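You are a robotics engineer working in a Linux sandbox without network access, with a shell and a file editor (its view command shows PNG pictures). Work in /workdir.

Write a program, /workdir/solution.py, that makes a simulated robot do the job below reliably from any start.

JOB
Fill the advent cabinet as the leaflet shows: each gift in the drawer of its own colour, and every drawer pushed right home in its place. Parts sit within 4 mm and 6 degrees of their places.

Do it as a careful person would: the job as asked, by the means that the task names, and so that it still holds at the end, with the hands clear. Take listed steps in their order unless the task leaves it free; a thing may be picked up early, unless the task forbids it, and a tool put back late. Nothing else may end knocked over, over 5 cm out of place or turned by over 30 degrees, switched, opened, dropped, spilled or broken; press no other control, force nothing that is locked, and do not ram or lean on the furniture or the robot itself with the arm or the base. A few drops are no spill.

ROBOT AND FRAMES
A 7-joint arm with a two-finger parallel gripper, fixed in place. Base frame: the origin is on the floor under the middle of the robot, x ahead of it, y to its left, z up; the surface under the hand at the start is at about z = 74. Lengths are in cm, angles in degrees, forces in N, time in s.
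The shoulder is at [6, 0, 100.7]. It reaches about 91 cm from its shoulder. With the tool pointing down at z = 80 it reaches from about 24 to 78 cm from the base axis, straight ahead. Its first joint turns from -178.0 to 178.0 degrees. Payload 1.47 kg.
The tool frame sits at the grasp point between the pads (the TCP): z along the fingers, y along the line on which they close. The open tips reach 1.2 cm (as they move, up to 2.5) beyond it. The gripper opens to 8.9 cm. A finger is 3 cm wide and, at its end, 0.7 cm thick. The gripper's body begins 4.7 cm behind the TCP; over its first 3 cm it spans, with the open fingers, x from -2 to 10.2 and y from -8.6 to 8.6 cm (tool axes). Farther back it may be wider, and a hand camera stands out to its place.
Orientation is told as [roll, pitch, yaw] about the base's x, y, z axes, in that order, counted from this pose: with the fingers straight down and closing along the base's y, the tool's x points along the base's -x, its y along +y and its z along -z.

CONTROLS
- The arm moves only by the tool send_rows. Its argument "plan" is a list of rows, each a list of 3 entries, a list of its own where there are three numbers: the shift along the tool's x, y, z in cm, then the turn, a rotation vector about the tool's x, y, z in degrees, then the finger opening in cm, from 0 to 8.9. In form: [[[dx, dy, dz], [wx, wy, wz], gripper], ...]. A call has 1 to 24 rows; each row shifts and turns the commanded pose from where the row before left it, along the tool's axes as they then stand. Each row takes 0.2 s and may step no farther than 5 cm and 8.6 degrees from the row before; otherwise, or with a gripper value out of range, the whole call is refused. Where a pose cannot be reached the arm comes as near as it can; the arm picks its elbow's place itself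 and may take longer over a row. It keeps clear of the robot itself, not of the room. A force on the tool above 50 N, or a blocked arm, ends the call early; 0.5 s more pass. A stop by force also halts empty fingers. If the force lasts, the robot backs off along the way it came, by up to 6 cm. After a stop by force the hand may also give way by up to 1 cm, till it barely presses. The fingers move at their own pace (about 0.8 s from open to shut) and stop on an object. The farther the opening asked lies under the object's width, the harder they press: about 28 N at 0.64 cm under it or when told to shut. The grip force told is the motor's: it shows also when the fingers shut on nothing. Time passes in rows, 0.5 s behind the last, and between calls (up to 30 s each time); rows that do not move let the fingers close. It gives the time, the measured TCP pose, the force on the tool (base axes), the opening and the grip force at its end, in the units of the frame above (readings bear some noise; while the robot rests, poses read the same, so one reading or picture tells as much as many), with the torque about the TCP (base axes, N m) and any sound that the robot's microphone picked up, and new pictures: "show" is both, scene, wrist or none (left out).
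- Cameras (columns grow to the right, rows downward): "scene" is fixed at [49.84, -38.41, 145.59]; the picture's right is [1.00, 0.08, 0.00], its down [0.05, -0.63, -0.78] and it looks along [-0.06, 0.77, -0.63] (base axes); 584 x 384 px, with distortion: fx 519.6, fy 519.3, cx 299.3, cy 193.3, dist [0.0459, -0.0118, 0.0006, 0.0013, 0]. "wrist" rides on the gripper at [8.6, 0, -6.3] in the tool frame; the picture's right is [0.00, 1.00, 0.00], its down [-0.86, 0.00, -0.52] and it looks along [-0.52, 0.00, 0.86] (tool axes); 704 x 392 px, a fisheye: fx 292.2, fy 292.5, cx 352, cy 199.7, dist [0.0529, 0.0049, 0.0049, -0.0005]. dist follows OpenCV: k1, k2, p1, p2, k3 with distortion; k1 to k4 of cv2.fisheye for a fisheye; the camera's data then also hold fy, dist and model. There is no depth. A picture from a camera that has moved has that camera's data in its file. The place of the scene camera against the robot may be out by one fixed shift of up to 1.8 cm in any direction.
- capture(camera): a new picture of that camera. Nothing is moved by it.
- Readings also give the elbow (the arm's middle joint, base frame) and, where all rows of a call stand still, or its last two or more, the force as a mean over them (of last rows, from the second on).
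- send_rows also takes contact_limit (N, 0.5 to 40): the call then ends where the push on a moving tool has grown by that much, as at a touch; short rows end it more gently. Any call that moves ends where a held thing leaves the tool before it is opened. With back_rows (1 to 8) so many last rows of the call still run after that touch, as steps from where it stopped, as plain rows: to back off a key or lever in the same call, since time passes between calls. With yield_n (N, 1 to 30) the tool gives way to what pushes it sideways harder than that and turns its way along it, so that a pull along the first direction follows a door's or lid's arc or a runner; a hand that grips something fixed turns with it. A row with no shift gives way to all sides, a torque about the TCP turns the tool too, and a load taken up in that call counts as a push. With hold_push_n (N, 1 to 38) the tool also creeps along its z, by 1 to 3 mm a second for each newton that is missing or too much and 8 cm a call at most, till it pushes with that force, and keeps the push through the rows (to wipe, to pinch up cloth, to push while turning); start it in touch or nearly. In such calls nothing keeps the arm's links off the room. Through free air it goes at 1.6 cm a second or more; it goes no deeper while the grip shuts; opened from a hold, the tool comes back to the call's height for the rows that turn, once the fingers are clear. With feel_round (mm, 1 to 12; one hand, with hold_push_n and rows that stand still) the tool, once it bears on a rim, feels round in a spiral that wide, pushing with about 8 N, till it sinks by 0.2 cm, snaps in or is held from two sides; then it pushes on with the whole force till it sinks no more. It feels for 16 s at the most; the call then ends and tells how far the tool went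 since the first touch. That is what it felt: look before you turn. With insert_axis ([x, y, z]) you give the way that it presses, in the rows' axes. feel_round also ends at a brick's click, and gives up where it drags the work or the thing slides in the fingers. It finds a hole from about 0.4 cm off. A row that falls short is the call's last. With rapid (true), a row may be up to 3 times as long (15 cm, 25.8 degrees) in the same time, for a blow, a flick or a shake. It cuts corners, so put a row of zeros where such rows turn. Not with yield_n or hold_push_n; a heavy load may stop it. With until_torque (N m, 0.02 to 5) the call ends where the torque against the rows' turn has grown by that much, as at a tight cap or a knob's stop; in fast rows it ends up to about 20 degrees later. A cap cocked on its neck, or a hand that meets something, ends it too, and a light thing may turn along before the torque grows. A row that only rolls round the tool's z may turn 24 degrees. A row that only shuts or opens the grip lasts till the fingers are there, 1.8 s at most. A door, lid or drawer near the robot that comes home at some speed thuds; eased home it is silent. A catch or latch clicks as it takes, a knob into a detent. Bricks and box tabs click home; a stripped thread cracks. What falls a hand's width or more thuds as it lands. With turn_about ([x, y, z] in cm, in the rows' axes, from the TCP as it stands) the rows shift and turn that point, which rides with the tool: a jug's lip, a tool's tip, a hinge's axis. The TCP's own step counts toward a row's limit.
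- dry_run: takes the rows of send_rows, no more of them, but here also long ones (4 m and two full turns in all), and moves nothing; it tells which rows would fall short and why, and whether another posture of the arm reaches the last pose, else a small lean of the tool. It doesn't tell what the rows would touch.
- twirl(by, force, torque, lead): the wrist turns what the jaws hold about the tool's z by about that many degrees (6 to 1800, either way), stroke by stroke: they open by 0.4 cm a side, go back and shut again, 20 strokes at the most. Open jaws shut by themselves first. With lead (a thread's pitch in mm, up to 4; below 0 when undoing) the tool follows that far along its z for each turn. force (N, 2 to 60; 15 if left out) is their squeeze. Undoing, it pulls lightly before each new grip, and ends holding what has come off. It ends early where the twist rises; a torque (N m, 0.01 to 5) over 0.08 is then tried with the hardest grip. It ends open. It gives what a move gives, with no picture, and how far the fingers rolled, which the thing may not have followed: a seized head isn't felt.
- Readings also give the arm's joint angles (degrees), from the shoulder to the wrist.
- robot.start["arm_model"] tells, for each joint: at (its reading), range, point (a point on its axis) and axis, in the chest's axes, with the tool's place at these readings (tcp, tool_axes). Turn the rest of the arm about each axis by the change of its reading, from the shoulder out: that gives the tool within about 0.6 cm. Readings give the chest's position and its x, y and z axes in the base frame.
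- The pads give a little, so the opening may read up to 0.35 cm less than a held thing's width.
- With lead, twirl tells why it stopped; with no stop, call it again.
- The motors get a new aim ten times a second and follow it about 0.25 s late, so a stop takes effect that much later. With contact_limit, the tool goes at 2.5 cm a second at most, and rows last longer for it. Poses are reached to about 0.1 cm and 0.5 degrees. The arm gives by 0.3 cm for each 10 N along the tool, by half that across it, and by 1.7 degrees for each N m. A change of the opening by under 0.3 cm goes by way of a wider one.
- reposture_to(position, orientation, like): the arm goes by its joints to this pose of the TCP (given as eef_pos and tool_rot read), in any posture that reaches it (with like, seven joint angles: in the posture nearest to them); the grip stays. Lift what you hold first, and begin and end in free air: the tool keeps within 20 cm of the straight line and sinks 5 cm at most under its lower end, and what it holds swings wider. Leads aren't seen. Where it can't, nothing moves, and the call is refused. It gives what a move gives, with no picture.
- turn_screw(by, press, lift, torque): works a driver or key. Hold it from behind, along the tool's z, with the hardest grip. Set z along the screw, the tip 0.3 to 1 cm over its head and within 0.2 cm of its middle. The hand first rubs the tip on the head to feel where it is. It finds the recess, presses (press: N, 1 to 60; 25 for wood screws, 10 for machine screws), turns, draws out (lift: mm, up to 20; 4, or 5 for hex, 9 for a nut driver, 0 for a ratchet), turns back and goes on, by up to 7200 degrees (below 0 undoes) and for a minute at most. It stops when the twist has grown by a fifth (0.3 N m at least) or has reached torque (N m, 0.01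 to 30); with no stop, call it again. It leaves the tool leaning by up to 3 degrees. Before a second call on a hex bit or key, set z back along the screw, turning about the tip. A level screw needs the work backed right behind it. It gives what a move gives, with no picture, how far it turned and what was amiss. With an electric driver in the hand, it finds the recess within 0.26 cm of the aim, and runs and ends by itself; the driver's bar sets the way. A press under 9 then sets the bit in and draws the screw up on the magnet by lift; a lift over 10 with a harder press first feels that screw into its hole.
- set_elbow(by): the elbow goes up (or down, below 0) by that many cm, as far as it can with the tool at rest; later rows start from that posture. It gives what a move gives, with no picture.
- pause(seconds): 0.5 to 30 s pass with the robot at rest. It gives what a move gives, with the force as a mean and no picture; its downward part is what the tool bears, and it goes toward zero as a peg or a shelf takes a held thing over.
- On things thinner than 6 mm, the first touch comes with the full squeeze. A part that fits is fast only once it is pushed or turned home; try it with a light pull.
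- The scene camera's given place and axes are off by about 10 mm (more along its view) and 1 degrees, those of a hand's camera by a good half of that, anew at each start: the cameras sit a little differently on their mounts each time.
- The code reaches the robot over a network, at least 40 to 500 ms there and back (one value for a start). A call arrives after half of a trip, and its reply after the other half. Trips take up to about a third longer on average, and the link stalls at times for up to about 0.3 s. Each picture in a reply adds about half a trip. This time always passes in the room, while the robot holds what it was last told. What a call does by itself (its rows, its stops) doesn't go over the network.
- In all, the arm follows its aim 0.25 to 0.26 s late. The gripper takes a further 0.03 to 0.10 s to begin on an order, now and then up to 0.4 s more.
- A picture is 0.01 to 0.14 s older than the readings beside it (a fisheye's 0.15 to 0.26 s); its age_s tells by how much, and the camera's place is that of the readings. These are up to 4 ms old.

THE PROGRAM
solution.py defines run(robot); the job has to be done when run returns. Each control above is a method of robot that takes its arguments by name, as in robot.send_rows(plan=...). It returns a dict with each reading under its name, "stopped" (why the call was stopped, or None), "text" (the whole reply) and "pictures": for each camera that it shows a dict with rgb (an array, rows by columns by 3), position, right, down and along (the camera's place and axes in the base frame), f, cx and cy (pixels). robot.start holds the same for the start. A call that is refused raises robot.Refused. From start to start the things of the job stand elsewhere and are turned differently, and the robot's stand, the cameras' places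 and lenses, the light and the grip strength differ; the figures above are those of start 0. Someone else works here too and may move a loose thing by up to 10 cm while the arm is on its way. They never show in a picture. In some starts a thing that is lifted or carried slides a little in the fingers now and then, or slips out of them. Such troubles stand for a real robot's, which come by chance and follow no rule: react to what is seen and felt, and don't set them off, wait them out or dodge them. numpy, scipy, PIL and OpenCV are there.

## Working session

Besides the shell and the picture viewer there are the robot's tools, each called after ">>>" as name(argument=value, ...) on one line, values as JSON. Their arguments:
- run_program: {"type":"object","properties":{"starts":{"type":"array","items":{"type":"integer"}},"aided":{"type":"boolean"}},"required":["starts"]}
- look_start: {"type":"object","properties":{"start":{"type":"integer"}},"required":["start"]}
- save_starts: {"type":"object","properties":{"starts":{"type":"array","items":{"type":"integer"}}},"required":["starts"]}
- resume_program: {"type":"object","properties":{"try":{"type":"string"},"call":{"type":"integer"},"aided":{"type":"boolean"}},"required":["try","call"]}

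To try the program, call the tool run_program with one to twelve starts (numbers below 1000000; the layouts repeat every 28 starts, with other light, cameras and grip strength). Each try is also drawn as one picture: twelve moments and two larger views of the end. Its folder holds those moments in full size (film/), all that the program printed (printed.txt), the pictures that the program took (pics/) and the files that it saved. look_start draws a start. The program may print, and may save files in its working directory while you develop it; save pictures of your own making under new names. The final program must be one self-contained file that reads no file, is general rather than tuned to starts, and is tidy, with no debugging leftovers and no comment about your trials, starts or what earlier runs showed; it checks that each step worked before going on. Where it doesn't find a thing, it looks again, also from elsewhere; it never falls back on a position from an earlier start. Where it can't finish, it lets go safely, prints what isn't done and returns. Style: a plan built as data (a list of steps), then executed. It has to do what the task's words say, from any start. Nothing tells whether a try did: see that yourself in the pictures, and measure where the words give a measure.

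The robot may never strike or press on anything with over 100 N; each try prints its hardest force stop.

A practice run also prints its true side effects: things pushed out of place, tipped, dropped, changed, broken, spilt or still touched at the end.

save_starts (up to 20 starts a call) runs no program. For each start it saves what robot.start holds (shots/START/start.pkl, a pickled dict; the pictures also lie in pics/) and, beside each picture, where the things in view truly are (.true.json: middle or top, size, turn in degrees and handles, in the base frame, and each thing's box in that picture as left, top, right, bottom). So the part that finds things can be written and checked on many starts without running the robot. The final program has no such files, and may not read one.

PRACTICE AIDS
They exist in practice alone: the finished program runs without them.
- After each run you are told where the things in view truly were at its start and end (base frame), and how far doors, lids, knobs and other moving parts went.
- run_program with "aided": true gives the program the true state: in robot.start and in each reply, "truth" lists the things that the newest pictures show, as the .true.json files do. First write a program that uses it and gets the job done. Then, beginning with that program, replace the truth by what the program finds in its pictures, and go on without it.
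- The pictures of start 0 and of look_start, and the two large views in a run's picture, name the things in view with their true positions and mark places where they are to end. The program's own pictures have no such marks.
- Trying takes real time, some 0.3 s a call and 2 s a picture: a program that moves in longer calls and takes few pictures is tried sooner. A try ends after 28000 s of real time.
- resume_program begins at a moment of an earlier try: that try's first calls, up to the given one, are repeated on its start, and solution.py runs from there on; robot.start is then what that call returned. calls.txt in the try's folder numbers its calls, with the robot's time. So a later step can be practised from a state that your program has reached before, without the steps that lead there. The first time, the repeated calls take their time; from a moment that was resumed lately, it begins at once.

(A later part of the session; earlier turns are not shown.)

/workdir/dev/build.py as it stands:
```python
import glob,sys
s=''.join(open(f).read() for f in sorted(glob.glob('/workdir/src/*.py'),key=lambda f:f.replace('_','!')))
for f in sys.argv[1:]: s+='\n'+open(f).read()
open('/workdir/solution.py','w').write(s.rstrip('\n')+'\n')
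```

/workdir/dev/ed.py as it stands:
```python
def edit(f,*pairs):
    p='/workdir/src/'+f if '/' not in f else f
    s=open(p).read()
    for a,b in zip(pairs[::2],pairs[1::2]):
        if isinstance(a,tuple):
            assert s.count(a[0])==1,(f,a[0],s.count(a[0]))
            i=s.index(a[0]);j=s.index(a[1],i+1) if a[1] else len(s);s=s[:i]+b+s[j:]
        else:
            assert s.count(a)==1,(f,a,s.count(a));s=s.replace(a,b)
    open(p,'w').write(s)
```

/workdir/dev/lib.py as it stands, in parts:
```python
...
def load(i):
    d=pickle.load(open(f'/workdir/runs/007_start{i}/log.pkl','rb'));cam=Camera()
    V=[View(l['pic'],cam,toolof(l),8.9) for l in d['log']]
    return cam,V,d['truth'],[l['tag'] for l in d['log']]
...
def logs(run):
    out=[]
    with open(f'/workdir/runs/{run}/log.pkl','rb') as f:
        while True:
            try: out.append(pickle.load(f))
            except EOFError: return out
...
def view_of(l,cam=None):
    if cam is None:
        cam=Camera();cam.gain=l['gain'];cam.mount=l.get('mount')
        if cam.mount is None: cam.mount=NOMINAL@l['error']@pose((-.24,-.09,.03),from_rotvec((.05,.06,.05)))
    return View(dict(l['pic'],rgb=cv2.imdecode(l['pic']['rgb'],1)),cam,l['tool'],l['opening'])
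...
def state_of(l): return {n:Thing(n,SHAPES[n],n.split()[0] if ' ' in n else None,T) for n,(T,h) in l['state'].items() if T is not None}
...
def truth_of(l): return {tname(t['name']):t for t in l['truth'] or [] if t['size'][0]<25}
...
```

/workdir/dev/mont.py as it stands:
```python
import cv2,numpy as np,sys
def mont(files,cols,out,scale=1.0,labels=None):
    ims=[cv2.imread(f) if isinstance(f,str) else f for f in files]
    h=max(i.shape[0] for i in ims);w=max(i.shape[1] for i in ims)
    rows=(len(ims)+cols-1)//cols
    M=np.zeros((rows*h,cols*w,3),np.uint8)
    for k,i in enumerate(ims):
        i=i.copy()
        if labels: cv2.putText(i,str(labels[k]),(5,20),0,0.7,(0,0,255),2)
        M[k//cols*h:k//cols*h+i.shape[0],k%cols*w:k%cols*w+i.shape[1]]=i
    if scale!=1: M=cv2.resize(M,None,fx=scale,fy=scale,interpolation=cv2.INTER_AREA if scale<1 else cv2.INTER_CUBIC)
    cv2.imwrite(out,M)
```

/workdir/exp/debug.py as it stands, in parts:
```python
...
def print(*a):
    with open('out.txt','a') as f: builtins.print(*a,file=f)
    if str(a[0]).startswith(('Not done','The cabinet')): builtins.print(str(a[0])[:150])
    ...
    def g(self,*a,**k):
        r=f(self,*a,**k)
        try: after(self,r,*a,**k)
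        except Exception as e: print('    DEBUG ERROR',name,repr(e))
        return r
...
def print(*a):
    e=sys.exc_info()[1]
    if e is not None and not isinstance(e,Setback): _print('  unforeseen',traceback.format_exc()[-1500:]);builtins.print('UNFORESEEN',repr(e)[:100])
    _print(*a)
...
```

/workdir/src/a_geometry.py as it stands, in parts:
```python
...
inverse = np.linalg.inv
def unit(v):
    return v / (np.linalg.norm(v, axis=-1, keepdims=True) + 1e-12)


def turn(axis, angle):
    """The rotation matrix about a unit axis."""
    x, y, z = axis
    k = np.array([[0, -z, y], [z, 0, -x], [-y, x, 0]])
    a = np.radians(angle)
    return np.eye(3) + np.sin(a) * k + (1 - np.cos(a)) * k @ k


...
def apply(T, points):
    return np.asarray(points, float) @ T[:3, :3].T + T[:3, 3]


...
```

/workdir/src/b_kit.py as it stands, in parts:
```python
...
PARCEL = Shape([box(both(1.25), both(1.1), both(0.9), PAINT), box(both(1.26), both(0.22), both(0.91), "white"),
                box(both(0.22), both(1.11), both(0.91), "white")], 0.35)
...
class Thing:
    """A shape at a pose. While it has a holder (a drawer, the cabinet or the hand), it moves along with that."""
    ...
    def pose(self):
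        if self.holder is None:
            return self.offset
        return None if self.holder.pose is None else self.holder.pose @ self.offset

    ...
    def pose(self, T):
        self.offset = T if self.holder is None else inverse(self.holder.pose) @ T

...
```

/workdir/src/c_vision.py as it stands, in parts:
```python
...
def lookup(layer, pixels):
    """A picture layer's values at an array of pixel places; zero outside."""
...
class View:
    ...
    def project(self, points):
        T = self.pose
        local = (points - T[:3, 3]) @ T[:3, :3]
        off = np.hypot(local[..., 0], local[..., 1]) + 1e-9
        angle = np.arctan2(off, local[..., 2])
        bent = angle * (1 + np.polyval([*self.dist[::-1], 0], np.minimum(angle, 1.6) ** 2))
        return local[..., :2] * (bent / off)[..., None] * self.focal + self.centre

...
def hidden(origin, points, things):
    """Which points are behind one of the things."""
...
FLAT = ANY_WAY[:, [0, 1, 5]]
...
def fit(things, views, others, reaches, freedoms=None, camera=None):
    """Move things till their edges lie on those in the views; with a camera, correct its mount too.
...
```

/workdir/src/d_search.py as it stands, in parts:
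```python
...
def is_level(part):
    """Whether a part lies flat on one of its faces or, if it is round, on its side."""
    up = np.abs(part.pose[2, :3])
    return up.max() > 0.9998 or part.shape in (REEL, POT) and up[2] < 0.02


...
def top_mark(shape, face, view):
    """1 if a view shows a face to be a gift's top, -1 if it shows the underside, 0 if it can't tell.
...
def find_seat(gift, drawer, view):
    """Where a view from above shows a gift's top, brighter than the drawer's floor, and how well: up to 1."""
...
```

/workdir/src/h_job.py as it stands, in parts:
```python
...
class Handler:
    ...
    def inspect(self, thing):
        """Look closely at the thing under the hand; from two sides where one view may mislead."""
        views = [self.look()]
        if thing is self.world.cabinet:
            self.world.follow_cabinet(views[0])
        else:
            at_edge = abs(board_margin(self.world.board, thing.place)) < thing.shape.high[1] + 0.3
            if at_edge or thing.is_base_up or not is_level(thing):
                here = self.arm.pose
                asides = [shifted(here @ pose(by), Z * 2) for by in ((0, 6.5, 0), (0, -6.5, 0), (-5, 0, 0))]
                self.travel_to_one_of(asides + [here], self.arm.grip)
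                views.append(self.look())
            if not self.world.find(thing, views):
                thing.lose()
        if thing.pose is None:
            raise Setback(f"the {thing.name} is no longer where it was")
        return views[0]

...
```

>>> run_program(starts=[21,5,7,2], aided=true)

```text
start 21: the program ran to its end; ended at 1084 s after 386 calls; force stops 0; side effects: none; picture: runs/028_start21/film.png
truly, at the start (base frame, cm): advent cabinet middle [33.0, 54.4, 83.5], turned 0.0 degrees; red drawer middle [10.5, 50.0, 76.7], turned 81.0 degrees; red ribbon reel middle [40.0, 44.5, 75.8], turned -1.0 degrees; green drawer middle [50.6, 32.5, 76.7], turned -17.0 degrees; green ink cube middle [25.6, 38.8, 75.8], turned 39.0 degrees; yellow drawer middle [59.4, 42.9, 76.7], turned 25.0 degrees; yellow glitter pot middle [3.1, 52.1, 75.9], turned -10.0 degrees; blue drawer middle [4.7, 30.0, 76.7], turned -41.0 degrees; blue tiny parcel middle [32.9, 43.3, 75.8], turned 54.0 degrees; pink drawer middle [60.0, 29.4, 76.7], turned 44.0 degrees; pink ink cube middle [23.6, 46.5, 75.8], turned 69.0 degrees; teal drawer middle [-1.0, 42.4, 76.0], turned 76.0 degrees; teal glitter pot middle [31.8, 64.3, 75.0], turned -156.0 degrees; orange drawer middle [22.8, 30.7, 76.7], turned 170.0 degrees; orange tiny parcel middle [68.2, 35.1, 74.9], turned 150.0 degrees; purple drawer middle [50.5, 49.1, 76.7], turned 0.0 degrees
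truly, at the end (base frame, cm): advent cabinet middle [15.1, 54.8, 83.5], turned 0.0 degrees; red drawer middle [39.9, 33.8, 76.7], turned -4.0 degrees; red ribbon reel middle [38.2, 46.1, 75.8], turned -25.0 degrees; green drawer middle [50.6, 32.5, 76.7], turned -17.0 degrees; green ink cube middle [33.0, 37.5, 75.8], turned -36.0 degrees; yellow drawer middle [59.4, 42.9, 76.7], turned 25.0 degrees; yellow glitter pot middle [22.8, 40.4, 75.9], turned -15.0 degrees; blue drawer middle [4.7, 30.0, 76.7], turned -41.0 degrees; blue tiny parcel middle [43.4, 43.4, 75.8], turned 179.0 degrees; pink drawer middle [60.0, 29.4, 76.7], turned 44.0 degrees; pink ink cube middle [23.6, 46.5, 75.8], turned 69.0 degrees; teal drawer middle [12.5, 40.3, 76.7], turned 32.0 degrees; teal glitter pot middle [31.8, 64.3, 75.0], turned -156.0 degrees; orange drawer middle [22.8, 30.7, 76.7], turned 170.0 degrees; orange tiny parcel middle [68.2, 35.1, 74.9], turned 150.0 degrees; purple drawer middle [50.5, 49.1, 76.7], turned 0.0 degrees
red gift 0 0 ["ft can't be gripped as it lies"]
green gift 180 0 []
yellow gift 180 0 []
blue gift 0 0 ["ft can't be gripped as it lies"]
teal drawer 180 0 ["er can't be gripped as it lies"]

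start 5: the program ran to its end; ended at 829 s after 322 calls; force stops 0; side effects: none; picture: runs/028_start5/film.png
truly, at the start (base frame, cm): advent cabinet middle [43.7, 57.9, 83.3], turned 39.0 degrees; red drawer middle [30.9, 60.9, 76.7], turned 121.0 degrees; red ribbon reel middle [23.2, 63.8, 75.8], turned -54.0 degrees; green drawer middle [47.5, 26.6, 76.7], turned 76.0 degrees; green ink cube middle [40.2, 42.6, 75.8], turned 141.0 degrees; yellow drawer middle [63.2, 30.0, 76.7], turned 4.0 degrees; yellow glitter pot middle [47.2, 41.4, 75.9], turned -60.0 degrees; blue drawer middle [8.3, 57.8, 76.4], turned 97.0 degrees; blue tiny parcel middle [57.5, 44.1, 75.8], turned -108.0 degrees; pink drawer middle [50.2, 15.0, 76.7], turned -47.0 degrees; pink ink cube middle [35.9, 34.9, 75.8], turned -123.0 degrees; teal drawer middle [24.4, 79.4, 75.8], turned 69.0 degrees; teal glitter pot middle [29.8, 30.2, 75.0], turned -73.0 degrees; orange drawer middle [19.8, 47.5, 76.7], turned 16.0 degrees; orange tiny parcel middle [72.9, 16.1, 74.9], turned -124.0 degrees; purple drawer middle [53.3, 34.3, 76.7], turned -50.0 degrees
truly, at the end (base frame, cm): advent cabinet middle [39.9, 55.4, 83.5], turned -45.0 degrees; red drawer middle [29.1, 40.7, 76.7], turned 11.0 degrees; red ribbon reel middle [20.9, 57.2, 75.8], turned -153.0 degrees; green drawer middle [47.5, 26.6, 76.7], turned 76.0 degrees; green ink cube middle [54.3, 27.7, 75.8], turned -140.0 degrees; yellow drawer middle [63.2, 30.0, 76.7], turned 4.0 degrees; yellow glitter pot middle [43.7, 34.6, 75.9], turned 85.0 degrees; blue drawer middle [8.3, 57.8, 76.4], turned 97.0 degrees; blue tiny parcel middle [37.6, 40.6, 75.8], turned -38.0 degrees; pink drawer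 middle [50.2, 15.0, 76.7], turned -47.0 degrees; pink ink cube middle [35.9, 34.9, 75.8], turned -123.0 degrees; teal drawer middle [27.3, 52.0, 76.7], turned 18.0 degrees; teal glitter pot middle [29.8, 30.2, 75.0], turned -73.0 degrees; orange drawer middle [19.8, 47.5, 76.7], turned 16.0 degrees; orange tiny parcel middle [72.9, 16.1, 74.9], turned -124.0 degrees; purple drawer middle [53.3, 34.3, 76.7], turned -50.0 degrees
red gift 0 0 ["ft can't be gripped as it lies"]
green gift 180 0 ['ose squarely on the green gift', "ft can't be gripped as it lies"]
yellow gift 180 0 []
blue gift 0 0 ["ft can't be gripped as it lies"]
teal drawer 0 0 []

start 7: the program ran to its end; ended at 604 s after 214 calls; force stops 0; side effects: none; picture: runs/028_start7/film.png
truly, at the start (base frame, cm): advent cabinet middle [39.1, 47.8, 83.3], turned 49.0 degrees; red drawer middle [14.7, 53.9, 76.7], turned 103.0 degrees; red ribbon reel middle [46.5, 21.7, 75.8], turned -164.0 degrees; green drawer middle [31.6, 22.9, 76.7], turned -1.0 degrees; green ink cube middle [21.7, 44.9, 75.8], turned -103.0 degrees; yellow drawer middle [55.7, 29.2, 76.7], turned -154.0 degrees; yellow glitter pot middle [29.2, 64.3, 75.0], turned 125.0 degrees; blue drawer middle [-4.3, 60.0, 75.8], turned 36.0 degrees; blue tiny parcel middle [19.1, 25.3, 74.9], turned 74.0 degrees; pink drawer middle [42.0, 13.1, 76.7], turned -51.0 degrees; pink ink cube middle [18.4, 41.2, 75.8], turned -41.0 degrees; teal drawer middle [11.5, 75.7, 75.8], turned 87.0 degrees; teal glitter pot middle [34.3, 60.0, 75.0], turned -135.0 degrees; orange drawer middle [7.4, 44.5, 76.7], turned 127.0 degrees; orange tiny parcel middle [34.2, 31.7, 75.8], turned -63.0 degrees; purple drawer middle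 [46.4, 36.2, 76.7], turned -87.0 degrees
truly, at the end (base frame, cm): advent cabinet middle [35.7, 45.4, 83.5], turned -45.0 degrees; red drawer middle [14.7, 53.9, 76.7], turned 103.0 degrees; red ribbon reel middle [51.4, 20.6, 75.8], turned -9.0 degrees; green drawer middle [31.6, 22.9, 76.7], turned -1.0 degrees; green ink cube middle [18.0, 46.2, 75.8], turned -154.0 degrees; yellow drawer middle [55.7, 29.2, 76.7], turned -154.0 degrees; yellow glitter pot middle [8.6, 59.3, 75.9], turned 120.0 degrees; blue drawer middle [-4.3, 60.0, 75.8], turned 36.0 degrees; blue tiny parcel middle [26.9, 36.9, 75.8], turned -82.0 degrees; pink drawer middle [42.0, 13.1, 76.7], turned -51.0 degrees; pink ink cube middle [3.0, 53.2, 75.8], turned 3.0 degrees; teal drawer middle [19.0, 39.1, 76.7], turned -59.0 degrees; orange drawer middle [7.4, 44.5, 76.7], turned 127.0 degrees; orange tiny parcel middle [34.2, 31.7, 75.8], turned -63.0 degrees; purple drawer middle [19.7, 61.6, 76.7], turned 68.0 degrees; purple ribbon reel middle [1.8, 67.0, 74.9], turned 145.0 degrees
red gift 0 0 ["ft can't be gripped as it lies"]
green gift 0 0 []
yellow gift 0 0 []
blue gift 0 0 []
teal drawer 0 0 []

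start 2: the program ran to its end; ended at 692 s after 237 calls; force stops 0; side effects: none; picture: runs/028_start2/film.png
truly, at the start (base frame, cm): advent cabinet middle [40.6, 50.5, 83.5], turned -45.0 degrees; red drawer middle [24.5, 59.1, 76.7], turned -45.0 degrees; red ribbon reel middle [21.1, 41.4, 75.8], turned 29.0 degrees; green drawer middle [38.7, 25.9, 76.7], turned 127.0 degrees; green ink cube middle [51.3, 52.2, 74.9], turned -145.0 degrees; yellow drawer middle [61.1, 25.7, 76.5], turned 91.0 degrees; yellow glitter pot middle [30.3, 44.5, 75.9], turned 72.0 degrees; blue drawer middle [7.5, 55.9, 76.7], turned 80.0 degrees; blue tiny parcel middle [35.1, 32.5, 75.8], turned -160.0 degrees; pink drawer middle [44.1, 17.9, 76.7], turned 179.0 degrees; pink ink cube middle [15.0, 39.1, 75.3], turned 46.0 degrees; teal drawer middle [18.3, 65.3, 76.7], turned -45.0 degrees; teal glitter pot middle [15.5, 71.1, 75.0], turned 5.0 degrees; orange drawer middle [18.2, 49.1, 76.7], turned 56.0 degrees; orange tiny parcel middle [39.7, 34.6, 75.8], turned 50.0 degrees; purple drawer middle [54.1, 35.7, 76.7], turned 134.0 degrees
truly, at the end (base frame, cm): advent cabinet middle [39.3, 49.1, 83.5], turned -45.0 degrees; red drawer middle [24.5, 59.1, 76.7], turned -45.0 degrees; red ribbon reel middle [30.3, 36.8, 75.8], turned 59.0 degrees; green drawer middle [38.7, 25.9, 76.7], turned 127.0 degrees; green ink cube middle [51.3, 52.2, 74.9], turned -145.0 degrees; yellow drawer middle [61.1, 25.7, 76.5], turned 92.0 degrees; yellow glitter pot middle [49.8, 25.7, 75.9], turned 29.0 degrees; blue drawer middle [7.5, 55.9, 76.7], turned 80.0 degrees; blue tiny parcel middle [26.7, 44.3, 75.8], turned 142.0 degrees; pink drawer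 middle [44.1, 17.9, 76.7], turned 179.0 degrees; pink ink cube middle [15.0, 39.1, 75.3], turned 46.0 degrees; teal drawer middle [15.6, 59.3, 76.7], turned -90.0 degrees; teal glitter pot middle [15.5, 71.1, 75.0], turned 5.0 degrees; orange drawer middle [18.2, 49.1, 76.7], turned 56.0 degrees; orange tiny parcel middle [39.7, 34.6, 75.8], turned 50.0 degrees; purple drawer middle [54.1, 35.7, 76.7], turned 134.0 degrees
red gift 90 0 []
green gift 0 0 []
yellow gift 180 0 []
blue gift 0 0 []
teal drawer 180 0 ["er can't be gripped as it lies"]
```

```bash
cd /workdir; for s in 7 2; do echo == $s; grep -vE '\] (cab|cam|reposture)' runs/028_start$s/out.txt | cut -c1-150 | head -70; done
```

```text
== 7
    [7 c19] find purple drawer [47.26 36.22 76.7 ] tilt 0 [0.71 0.   0.   1.  ]
    [7 c23] picked purple drawer op 4.79 of 4.80 [ 55.  41.  80.  -0.   0. -39.]
    [7 c26] t97 row 11: touch  F [ 0.4 -0.4  0.6] q  feel_down
    [7 c28] set down [18.9 61.8 76.7]
    [8 c36] picked cabinet op 0.39 of 0.40 [59. 57. 93.  1.  1. -9.]
    [8 c41] set down [32.91 42.76 74.9 ]
    [10 c51] picked red gift op 2.6 of 2.60 [ 45.  30.  80. -39. -22. -61.]
    [10 c53] t164 row 12: touch  F [0.6 0.7 0.9] q  feel_down
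    [10 c55] set down [47.82 24.22 76.39]
    [11 c58] find red gift [48.35 23.66 76.2 ] tilt 90 [0.86 0.   0.   1.  ]
    [11 c62] picked red gift op 2.59 of 2.60 [ 47.  30.  80. -29. -35. -40.]
    [11 c65] t195 row 12: touch  F [ 0.4 -0.6  0.8] q  feel_down
    [11 c67] set down [47.82 24.22 76.11]
    [11 c67] FLIPPED red gift 180
  setback green the green gift can't be gripped as it lies
  setback green the green gift can't be gripped as it lies
  setback green the green gift can't be gripped as it lies
    [14 c73] FLIPPED green gift 0
  setback yellow the yellow gift can't be gripped as it lies
  setback yellow the yellow gift can't be gripped as it lies
  setback yellow the yellow gift can't be gripped as it lies
    [17 c76] FLIPPED yellow gift 0
    [18 c84] picked blue gift op 2.49 of 2.52 [ 28.  66.  79. -44.  -7. -81.]
    [18 c88] set down [27.11 36.96 76.21]
    [19 c91] find blue gift [27.38 36.62 76.01] tilt 90 [ 0.93 -0.08  0.41  1.  ]
    [19 c95] picked blue gift op 2.5 of 2.52 [ 43.  62.  80. -29.   6.  79.]
    [19 c97] t279 row 13: touch  F [-0.1  0.3 -1.7] q  feel_down
    [19 c99] set down [27.11 36.96 76.07]
    [19 c99] FLIPPED blue gift 180
  setback teal the teal drawer can't be gripped as it lies
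  setback teal the teal drawer can't be gripped as it lies
  setback teal the teal drawer can't be gripped as it lies
    [22 c107] FLIPPED teal drawer 0
    [30 c126] find red gift [47.56 24.34 75.8 ] tilt 180 [0.93 0.   0.   1.  ]
  setback red the red gift can't be gripped as it lies
    [32 c133] find red gift [46.93 30.85 75.8 ] tilt 180 [0.89 0.   0.   1.  ]
    [32 c133] find red gift [46.93 30.86 75.8 ] tilt 180 [0.9 0.  0.  1. ]
    [33 c136] find red gift [46.83 30.87 75.8 ] tilt 180 [0.92 0.   0.   1.  ]
    [33 c140] picked red gift op 2.6 of 2.63 [  50.   36.   80.   22.  -20. -134.]
    [33 c144] set down [51.53 20.52 76.4 ]
    [34 c147] find red gift [51.9  21.   76.21] tilt 90 [0.87 0.   0.   1.  ]
    [34 c151] picked red gift op 2.61 of 2.63 [ 49.  24.  80.  28. -35.  39.]
    [34 c153] t438 row 12: touch  F [0.1 0.4 0.5] q  feel_down
    [34 c155] set down [51.53 20.52 76.11]
    [35 c159] RIGHTED red gift 0 0 ["ft can't be gripped as it lies"] {'centre': [51.4, 20.6, 75.8], 'yaw': -9.0, 'tilt': 0, 'foot_top_z': [74.9, 76.7
    [36 c161] find pink gift [18.45 41.18 75.8 ] tilt 0 [0.77 0.4  0.   1.  ]
    [36 c165] picked pink gift op 2.39 of 2.40 [ 43.  73.  80.  -0.  -0. -24.]
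    [36 c167] t482 row 12: touch  F [0.4 0.3 0.1] q  feel_down
    [36 c169] set down [ 2.95 53.25 75.8 ]
    [37 c175] picked green gift op 2.41 of 2.40 [ 47.  71.  80. -30.  -3. -85.]
    [37 c179] set down [17.92 46.18 75.8 ]
    [38 c183] RIGHTED green gift 0 0 [] {'centre': [18.0, 46.2, 75.8], 'yaw': -154.0, 'tilt': 0, 'foot_top_z': [74.9, 76.7]}
    [39 c189] picked yellow gift op 2.41 of 2.52 [68. 70. 80.  0.  0. 23.]
    [39 c193] set down [ 8.64 59.37 75.9 ]
    [40 c195] RIGHTED yellow gift 0 0 [] {'centre': [8.6, 59.3, 75.9], 'yaw': 120.0, 'tilt': 0, 'foot_top_z': [74.9, 76.9]}
    [41 c197] RIGHTED blue gift 0 0 [] {'centre': [26.9, 36.9, 75.8], 'yaw': -82.0, 'tilt': 180, 'foot_top_z': [74.9, 76.7]}
    [42 c204] picked teal drawer op 5.61 of 5.60 [ 75.  86.  80.   0. -15.   1.]
    [42 c207] t585 row 12: touch  F [-0.5 -0.4  0.1] q  feel_down
    [42 c209] set down [19.78 39.58 76.7 ]
    [43 c212] RIGHTED teal drawer 0 0 [] {'centre': [19.0, 39.1, 76.7], 'yaw': -59.0, 'tilt': 0, 'foot_top_z': [74.9, 78.5]}
== 2
    [7 c24] picked cabinet op 0.42 of 0.40 [  63.   55.   93.    0.   -0. -100.]
    [7 c29] set down [36.46 46.35 74.9 ]
    [9 c41] picked red gift op 2.63 of 2.60 [  45.   71.   80.  -33.   30. -133.]
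    [9 c45] set down [24.67 38.29 76.39]
    [10 c48] find red gift [24.54 37.44 76.2 ] tilt 90 [0.96 0.   0.   1.  ]
  setback red the red gift can't be gripped as it lies
  setback red the red gift can't be gripped as it lies
    [12 c53] FLIPPED red gift 90
  setback green the green gift can't be gripped as it lies
  setback green the green gift can't be gripped as it lies
  setback green the green gift can't be gripped as it lies
    [15 c56] FLIPPED green gift 0
    [16 c65] picked yellow gift op 2.44 of 2.52 [ 50.  63.  80. -42. -16. -70.]
    [16 c69] set down [51.18 23.94 76.33]
    [17 c71] find yellow gift [51.53 23.61 76.16] tilt 90 [0.89 0.05 0.02 1.  ]
    [17 c76] picked yellow gift op 2.49 of 2.52 [ 50.  29.  80. -35. -29. -50.]
    [17 c78] t224 row 12: touch  F [ 0.5 -0.1  0.1] q  feel_down
    [17 c80] set down [49.32 25.8  76.19]
    [17 c80] FLIPPED yellow gift 180
    [18 c88] picked blue gift op 2.2 of 2.22 [ 42.  49.  80. -14. -26. 151.]
    [18 c90] t260 row 14: touch  F [-0.3  0.5  0.3] q  feel_down
    [18 c92] set down [32.35 34.9  76.35]
    [19 c95] find blue gift [32.76 34.77 76.16] tilt 90 [0.87 0.21 0.24 1.  ]
    [19 c99] picked blue gift op 2.2 of 2.22 [ 44.  54.  80. -30.   0.  90.]
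    [19 c104] set down [26.98 44.23 76.11]
    [19 c104] FLIPPED blue gift 180
    [20 c111] picked teal drawer op 4.8 of 4.80 [ 66.  80.  80. -25. -37. -35.]
    [20 c113] t324 row 12: touch  F [0.3 0.8 0.6] q  feel_down
    [20 c115] set down [16.35 59.29 78.07]
    [21 c118] find teal drawer [17.22 58.81 77.7 ] tilt 90 [0.96 0.22 0.04 1.  ]
    [21 c123] picked teal drawer op 4.82 of 4.80 [ 61.  80.  82. -26.  15.  60.]
    [21 c127] set down [16.35 59.29 77.36]
    [21 c127] FLIPPED teal drawer 180
    [29 c151] find red gift [24.46 37.52 76.21] tilt 90 [0.86 0.   0.   1.  ]
    [29 c155] picked red gift op 2.59 of 2.63 [ 41.  63.  80.  24. -38.  32.]
    [29 c157] t471 row 11: touch  F [0.4 0.3 0. ] q  feel_down
    [29 c159] set down [30.42 36.57 76.11]
    [30 c161] RIGHTED red gift 90 0 [] {'centre': [30.3, 36.8, 75.8], 'yaw': 59.0, 'tilt': 0, 'foot_top_z': [74.9, 76.7]}
    [31 c163] RIGHTED green gift 0 0 [] {'centre': [51.3, 52.2, 74.9], 'yaw': -145.0, 'tilt': 0, 'foot_top_z': [74.0, 75.8]}
    [33 c167] find yellow gift [49.52 25.93 75.9 ] tilt 180 [0.24 0.45 0.   0.95]
    [33 c171] picked yellow gift op 2.45 of 2.48 [ 49.  32.  80. -22. -40. -28.]
    [33 c174] t520 row 11: touch  F [ 0.3  0.6 -0.5] q  feel_down
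    [33 c176] set down [51.18 23.9  76.37]
    [34 c179] find yellow gift [50.74 24.4  76.15] tilt 90 [ 0.96 -0.02  0.    1.  ]
    [34 c183] picked yellow gift op 2.45 of 2.50 [ 51.  27.  80.  28.  11. -69.]
    [34 c188] set down [49.33 25.76 76.18]
    [35 c190] RIGHTED yellow gift 180 0 [] {'centre': [49.8, 25.7, 75.9], 'yaw': 29.0, 'tilt': 0, 'foot_top_z': [74.9, 76.9]}
    [36 c192] RIGHTED blue gift 0 0 [] {'centre': [26.7, 44.3, 75.8], 'yaw': 142.0, 'tilt': 180, 'foot_top_z': [74.9, 76.7]}
    [37 c195] find teal drawer [15.93 59.14 76.7 ] tilt 180 [0.9  0.25 0.   1.  ]
    [37 c199] picked teal drawer op 4.82 of 4.80 [ 60.  81.  81. -36. -27. -53.]
    [37 c203] set down [16.37 59.27 78.07]
    [38 c205] find teal drawer [17.31 59.62 77.7 ] tilt 90 [0.82 0.31 0.   1.  ]
    [38 c205] find teal drawer [17.31 59.62 77.7 ] tilt 90 [0.82 0.31 0.   1.  ]
    [38 c209] picked teal drawer op 4.79 of 4.80 [ 61.  80.  82. -39. -22. -61.]
    [38 c212] t628 row 12: touch  F [0.6 0.2 0.1] q  feel_down
    [38 c214] set down [16.24 62.45 77.36]
  setback teal the teal drawer can't be gripped as it lies
    [41 c229] picked teal drawer op 4.81 of 4.80 [ 63.  81.  80.   0.  -0. -80.]
    [41 c231] t677 row 12: touch  F [0.7 0.1 1.1] q  feel_down
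    [41 c233] set down [16.37 59.27 76.7 ]
    [42 c235] RIGHTED teal drawer 180 0 ["er can't be gripped as it lies"] {'centre': [15.6, 59.3, 76.7], 'yaw': -90.0, 'tilt': 0, 'foot_top_z': [74.9
```

```bash
cd /workdir; sed -n '/^def orient_drawer/,$p' src/d_search.py; for s in 21 5; do grep -E 'blue|green' runs/028_start$s/out.txt | cut -c1-140 | tail -22; done
```

```text
def orient_drawer(drawer, views, others, known):
    """Of a drawer's four poses with the same silhouette, the one whose knob and hollow the views show."""
    def score(option):
        _, trim, stray, _ = overlap(option, views, others)
        knob, creases = (edges_shown(option, views, others, kind, 1.4) ** 2 - 0.33 for kind in (TRIM, CREASES))
        return (trim - 4 * stray + (0.2 * knob.sum() + 0.05 * creases.sum()) / len(views)
                + 0.3 * (option.tilt < 45) + 0.3 * (known is not None and apart(option.pose, known)[1] < 20))

    return max((drawer.at(drawer.pose @ pose(R=R)) for R in (np.eye(3), turn(X, 180), turn(Y, 180), turn(Z, 180))),
               key=score).pose


def top_mark(shape, face, view):
    """1 if a view shows a face to be a gift's top, -1 if it shows the underside, 0 if it can't tell.

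    A reel has a white dot on its top and a pot a white base; on a parcel's underside the ribbon is patchy.
    """
    def sample(layer, points):
        return lookup(np.ascontiguousarray(layer), view.project(apply(face, points)))

    sight = apply(inverse(face), view.eye)
    if shape is CUBE or np.linalg.norm(sight) > 25 or unit(sight)[2] < (0.4 if shape is REEL else 0.8):
        return 0
    if shape is POT:
        return 1 if np.median(sample(view.hsv[..., 1], 0.6 * DISC)) > 0.2 else -1
    if shape is REEL:
        ring = np.array([turn(Z, a) @ X for a in range(0, 360, 30)])
        dot, flange = (sample(view.rgb, 0.3 * DISC[::7, None] + r * ring).mean(1).min(1) + 0.03 for r in (0.15, 0.7))
        return 1 if (dot / flange).max() > 1.3 else -1
    arm = np.dstack(np.meshgrid(np.linspace(-0.3, 0.3, 13), np.linspace(0.3, 0.8, 8), 0))
    ribbon = sample(view.hsv[..., 1], [arm @ turn(Z, a) for a in range(0, 360, 90)]).min(2)
    paper = np.median(sample(view.hsv[..., 1], list(itertools.product(both(0.65), both(0.65), [0]))))
    return -1 if np.percentile(ribbon, 90) - ribbon.min() > 0.16 * (paper - ribbon.min() + 0.05) else 0


def orient_gift(gift, views, others, known):
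    """Of a reel's or a parcel's two poses with the same silhouette, the one that has its top right."""
    def score(T):
        face = T @ pose(Z * gift.shape.high[2])
        corners = apply(face, 0.8 * np.array([X, Y, -X, -Y]))
        marks = [top_mark(gift.shape, face, view) for view in views
                 if lookup(view.clear, view.project(corners)).min() > 0.9 and not hidden(view.eye, corners, others).any()]
        return sum(marks) + 0.05 * T[2, 2] + (0 if known is None else 0.1 * T[:3, 2] @ known[:3, 2])

    return max((gift.pose, gift.pose @ pose(R=turn(X, 180))), key=score)


def find_seat(gift, drawer, view):
    """Where a view from above shows a gift's top, brighter than the drawer's floor, and how well: up to 1."""
    shape, top = gift.shape, gift.shape.solids[0]
    rim = np.array([edge for edge in top.edges(0.3) if edge[0, 2] > top.corners[:, 2].max() - 0.01])
    inward = -(rim[:, 2] + rim[:, 3]) * (1, 1, 0)
    bevel = {REEL: 0.0, CUBE: 0.17}.get(shape, 0.12)
    rings = rim[:, 0] + np.multiply.outer(bevel + np.array([-0.08, 0.12, 0.32]), inward)
    sides = np.array([inward @ side > 0.6 for side in (X, Y, -X, -Y)]).T
    if shape is PARCEL:
        ribbon = [[turn(Z, a) @ (0.7, aside, shape.high[2]) for a in range(0, 360, 90)] for aside in (-0.45, 0, 0.45)]
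        rings, sides = np.hstack([rings, ribbon]), block_diag(sides, np.eye(4))
    light = np.log(cv2.GaussianBlur(view.rgb.mean(2), (0, 0), 0.6) + 0.02)

    def best(xs, ys, yaws):
        places, found = np.array(list(itertools.product(xs, ys, [0]))), []
        for yaw in [0] if shape in (REEL, POT) else yaws:
            points = apply(drawer.pose, apply(seat(gift, yaw=yaw), rings)[:, None] + places[:, None])
            outer, middle, inner = lookup(light, view.project(points))
            contrast = np.tanh((2 * middle - outer - inner) / 0.15) @ sides / sides.sum(0)
            score = (contrast.mean(1) + contrast.min(1)) / 2
            found.append((score.max(), *places[score.argmax(), :2], yaw))
        return max(found)

    room = DRAWER_SIZE[:2] / 2 - DRAWER_WALL - shape.high[:2] + 0.1
    _, x, y, yaw = best(np.arange(*both(room[0]), 0.06), np.arange(*both(room[1]), 0.06), range(-42, 46, 6))
    near = np.linspace(-1, 1, 9)
    score, x, y, yaw = best(x + 0.12 * near, y + 0.12 * near, yaw + 4 * near)
    return seat(gift, x, y, yaw), score


    [21 c161] FLIPPED blue gift 180
    [31 c205] NOT FOUND green gift 7
    [32 c207] NOT FOUND green gift 1
    [33 c209] NOT FOUND green gift 2
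    [33 c209] NOT FOUND green gift 1
    [34 c211] NOT FOUND green gift 3
    [34 c211] NOT FOUND green gift 1
    [35 c213] NOT FOUND green gift 4
    [35 c213] find green gift [30.13 37.47 75.8 ] tilt 180 [ 0.59 -0.33  0.11  1.  ]
    [35 c213] cam [ 8.31  0.4  -6.  ] [-24.44 -24.76  87.93] missing [] odd [('teal drawer', 180), ('green gift', 180), ('yellow gift', 180)
    [42 c247] find green gift [30.27 37.32 75.8 ] tilt 180 [ 0.32 -0.48  0.03  0.55]
    [42 c251] picked green gift op 2.42 of 2.40 [ 43.  56.  80.  29. -35.  40.]
    [43 c258] find green gift [32.96 38.18 76.1 ] tilt 90 [ 0.94 -0.43  0.    1.  ]
    [43 c263] picked green gift op 2.4 of 2.40 [ 46.  54.  80.  28. -35.  39.]
    [44 c269] RIGHTED green gift 180 0 [] {'centre': [33.0, 37.5, 75.8], 'yaw': -36.0, 'tilt': 0, 'foot_top_z': [74.9, 76.7]}
    [49 c297] find blue gift [30.71 43.16 75.81] tilt 180 [ 0.89 -0.16  0.35  1.  ]
  setback blue the blue gift can't be gripped as it lies
    [51 c304] find blue gift [30.71 43.25 75.81] tilt 180 [0.81 0.03 0.41 1.  ]
    [51 c308] picked blue gift op 2.53 of 2.52 [ 51.  59.  80.  35.  28. 129.]
    [52 c316] find blue gift [43.47 43.47 76.01] tilt 90 [0.83 0.21 0.11 1.  ]
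    [52 c320] picked blue gift op 2.49 of 2.52 [ 56.  48.  80.  29. -35.  40.]
    [53 c327] RIGHTED blue gift 0 0 ["ft can't be gripped as it lies"] {'centre': [43.4, 43.4, 75.8], 'yaw': 179.0, 'tilt': 0, 'foot_top_z':
    [14 c98] picked green gift op 2.39 of 2.40 [ 55.  25.  80. -45.   1. -91.]
    [14 c102] FLIPPED green gift 180
    [17 c133] picked blue gift op 2.2 of 2.22 [ 67.  40.  80.  24. -38.  32.]
    [18 c140] find blue gift [38.   40.21 76.16] tilt 90 [0.84 0.21 0.2  1.  ]
    [18 c144] picked blue gift op 2.22 of 2.22 [ 51.  53.  80. -45.   1. -91.]
    [18 c149] FLIPPED blue gift 180
    [28 c174] cam [ 8.39  0.2  -6.43] [-24.25 -25.13  86.98] missing [] odd [('blue drawer', 9), ('green gift', 180), ('yellow gift', 180), 
    [35 c211] find green gift [56.06 21.93 75.8 ] tilt 180 [ 0.75 -0.3   0.08  2.  ]
    [35 c215] picked green gift op 2.4 of 2.40 [  54.   22.   80.   28.  -12. -114.]
  setback green the fingers didn't close squarely on the green gift
    [38 c232] find green gift [55.91 22.51 76.1 ] tilt 90 [0.86 0.16 0.03 1.  ]
  setback green the green gift can't be gripped as it lies
    [40 c239] find green gift [55.75 22.69 76.1 ] tilt 90 [ 0.92 -0.4   0.    1.  ]
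    [40 c243] picked green gift op 2.42 of 2.40 [  54.   23.   80.   29.   -6. -100.]
    [41 c250] RIGHTED green gift 180 0 ['ose squarely on the green gift', "ft can't be gripped as it lies"] {'centre': [54.3, 27.7, 75.8], '
    [46 c278] find blue gift [37.57 40.7  75.81] tilt 180 [ 0.9  -0.33  0.74  1.  ]
  setback blue the blue gift can't be gripped as it lies
    [48 c284] find blue gift [37.54 40.72 75.81] tilt 180 [0.91 0.14 0.25 1.  ]
    [48 c288] picked blue gift op 2.2 of 2.22 [51. 51. 80. 44. -9. 79.]
    [49 c294] find blue gift [37.48 40.8  76.16] tilt 90 [0.81 0.18 0.08 1.  ]
    [49 c298] picked blue gift op 2.19 of 2.22 [52. 51. 80. 45.  1. 92.]
    [50 c305] RIGHTED blue gift 0 0 ["ft can't be gripped as it lies"] {'centre': [37.6, 40.6, 75.8], 'yaw': -38.0, 'tilt': 0, 'foot_top_z':
```

```bash
cd /workdir/dev; cat > y1.py <<'E'
from lib import *
ims=[];lab=[]
for s in (21,5,7,2):
    L=logs(f'028_start{s}')
    for k,l in enumerate(L):
        t=truth_of(l).get('blue gift')
        if t and t['tilt'] in (0,180):
            v=view_of(l);c=np.array(t['centre']);d=np.linalg.norm(c-v.eye)
            if d<21:
                u=v.project(c).astype(int);im=cv2.imdecode(l['pic']['rgb'],1)[:,:,::-1]
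                im=cv2.warpAffine(im,np.array([[1.,0,35-u[0]],[0,1,35-u[1]]]),(70,70))
                T=pose(c+Z*.9,turn(Z,t['yaw']))
                ims.append(cv2.resize(im,None,fx=2.6,fy=2.6,interpolation=cv2.INTER_CUBIC));lab.append('%d:%d %d %s'%(s,k,t['tilt'],round(float(top_mark(PARCEL,T,v)),1)))
mont(ims[:32],8,'/tmp/v.png',1,lab)
E
OMP_NUM_THREADS=1 python y1.py
```

```text
(no output)
```

View /tmp/v.png

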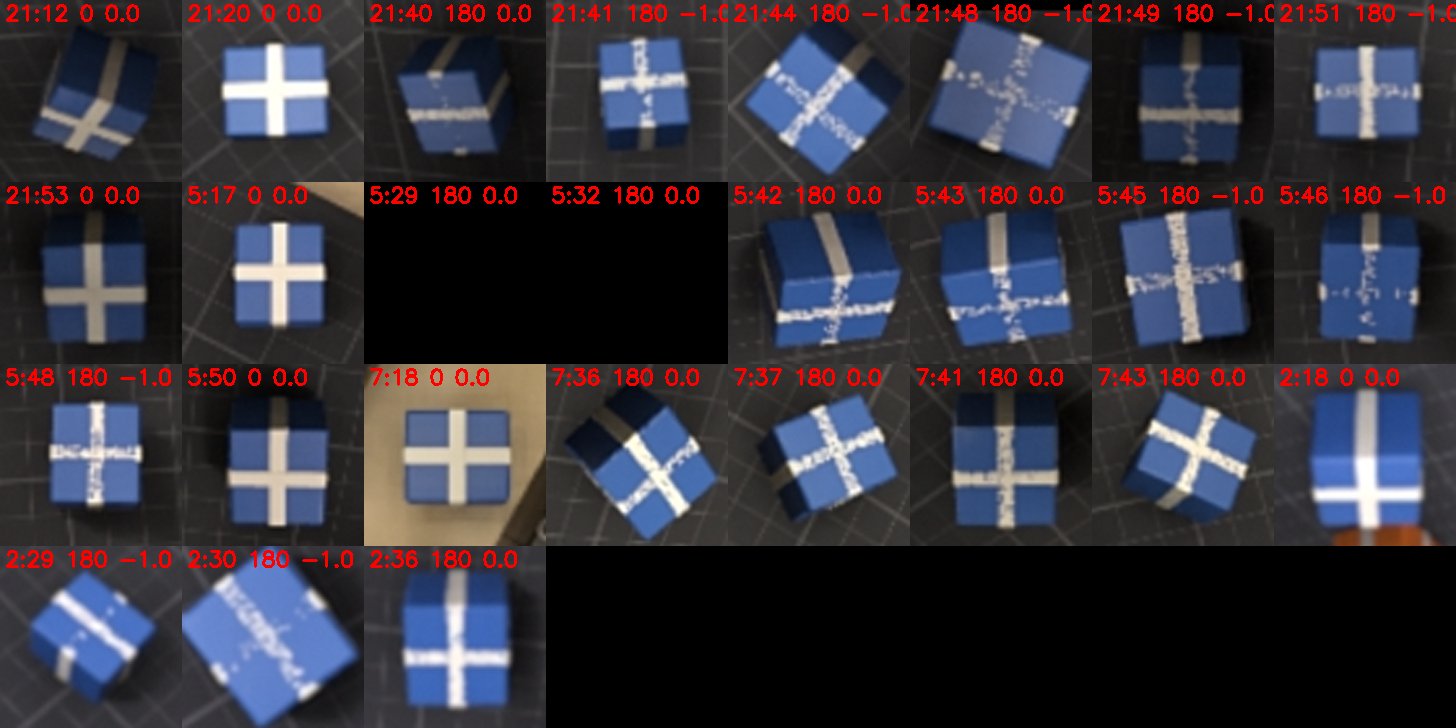

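```bash
cd /workdir/dev; grep -n "^def fit" -A8 ../src/c_vision.py | head -14; ls -d ../runs/*/ | wc -l; cat > y2.py <<'E'
from lib import *
import os
rows=[]
for d in sorted(glob.glob('/workdir/runs/02[0-8]_*')):
    run=os.path.basename(d)
    if not os.path.exists(d+'/log.pkl'): continue
    try: L=logs(run)
    except Exception: continue
    for k,l in enumerate(L):
        if 'mount' not in l: break
        tr=truth_of(l);v=None
        for n in ('blue gift','orange gift'):
            t=tr.get(n)
            if not t or t['tilt'] not in (0,180) or l['state'][n][1]=='arm' or k<8: continue
            v=v or view_of(l);c=np.array(t['centre']);g=Thing(n,PARCEL,n.split()[0],pose(c,turn(Z,t['yaw'])))
            face=g.pose@pose(Z*.91);sight=apply(inverse(face),v.eye)
            if np.linalg.norm(sight)>25 or unit(sight)[2]<.8: continue
            others=[o for m,o in state_of(l).items() if m not in (n,'board')]
            corners=apply(face,0.8*np.array([X,Y,-X,-Y]))
            if lookup(v.clear,v.project(corners)).min()<.9 or hidden(v.eye,corners,others).any(): continue
            packed=l['state'][n][1] is not None
            if packed:
                dr=state_of(l)[n.split()[0]+' drawer'];T,s=find_seat(g,dr,v)
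                if s<.65: continue
                g.pose=dr.pose@T
            else: fit([g],[v],others,[8,5,3,3],[FLAT])
            face=g.pose@pose(Z*.91)
            grid=np.dstack(np.meshgrid(np.linspace(-1.2,1.2,49),np.linspace(-1.2,1.2,49),0))
            u=v.project(apply(face,grid))
            rows.append(dict(run=run,k=k,n=n,down=t['tilt']==180,packed=packed,dist=np.linalg.norm(sight),el=unit(sight)[2],mark=top_mark(PARCEL,face,v),sat=lookup(np.ascontiguousarray(v.hsv[...,1]),u),rgb=lookup(v.rgb,u)))
    print(run,len(rows),end='; ',flush=True)
pickle.dump(rows,open('parcels.pkl','wb'))
print();print(Counter((r['down'],r['packed'],r['mark']) for r in rows))
E
OMP_NUM_THREADS=1 timeout 560 python -u y2.py | tail -c 600
```

```text
207:def fit(things, views, others, reaches, freedoms=None, camera=None):
208-    """Move things till their edges lie on those in the views; with a camera, correct its mount too.
209-
210-    A thing's freedom is a matrix whose columns are the twists that it may make.
211-    """
212-    freedoms = freedoms or [ANY_WAY] * len(things)
213-    starts = np.cumsum([0] + [f.shape[1] for f in freedoms])
214-    size = starts[-1] + (6 if camera else 0)
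215-    damping = [np.diag(f.T @ np.diag([1, 1, 1, 10, 10, 10]) @ f) for f in freedoms]
108
2_start39 213; 022_start40 222; 022_start41 253; 022_start44 280; 022_start52 314; 023_start37 318; 024_start11 322; 024_start2 322; 024_start4 322; 024_start9 324; 025_start1 326; 025_start2 326; 025_start3 331; 025_start5 332; 026_start58 361; 026_start61 372; 026_start64 383; 026_start66 402; 026_start68 416; 026_start71 443; 026_start75 458; 026_start76 485; 026_start77 506; 026_start78 518; 026_start82 535; 026_start83 552; 028_start2 555; 028_start21 565; 028_start5 571; 028_start7 575; 
Counter({(False, False, 0): 341, (False, True, 0): 197, (True, False, -1): 29, (True, False, 0): 8})
```

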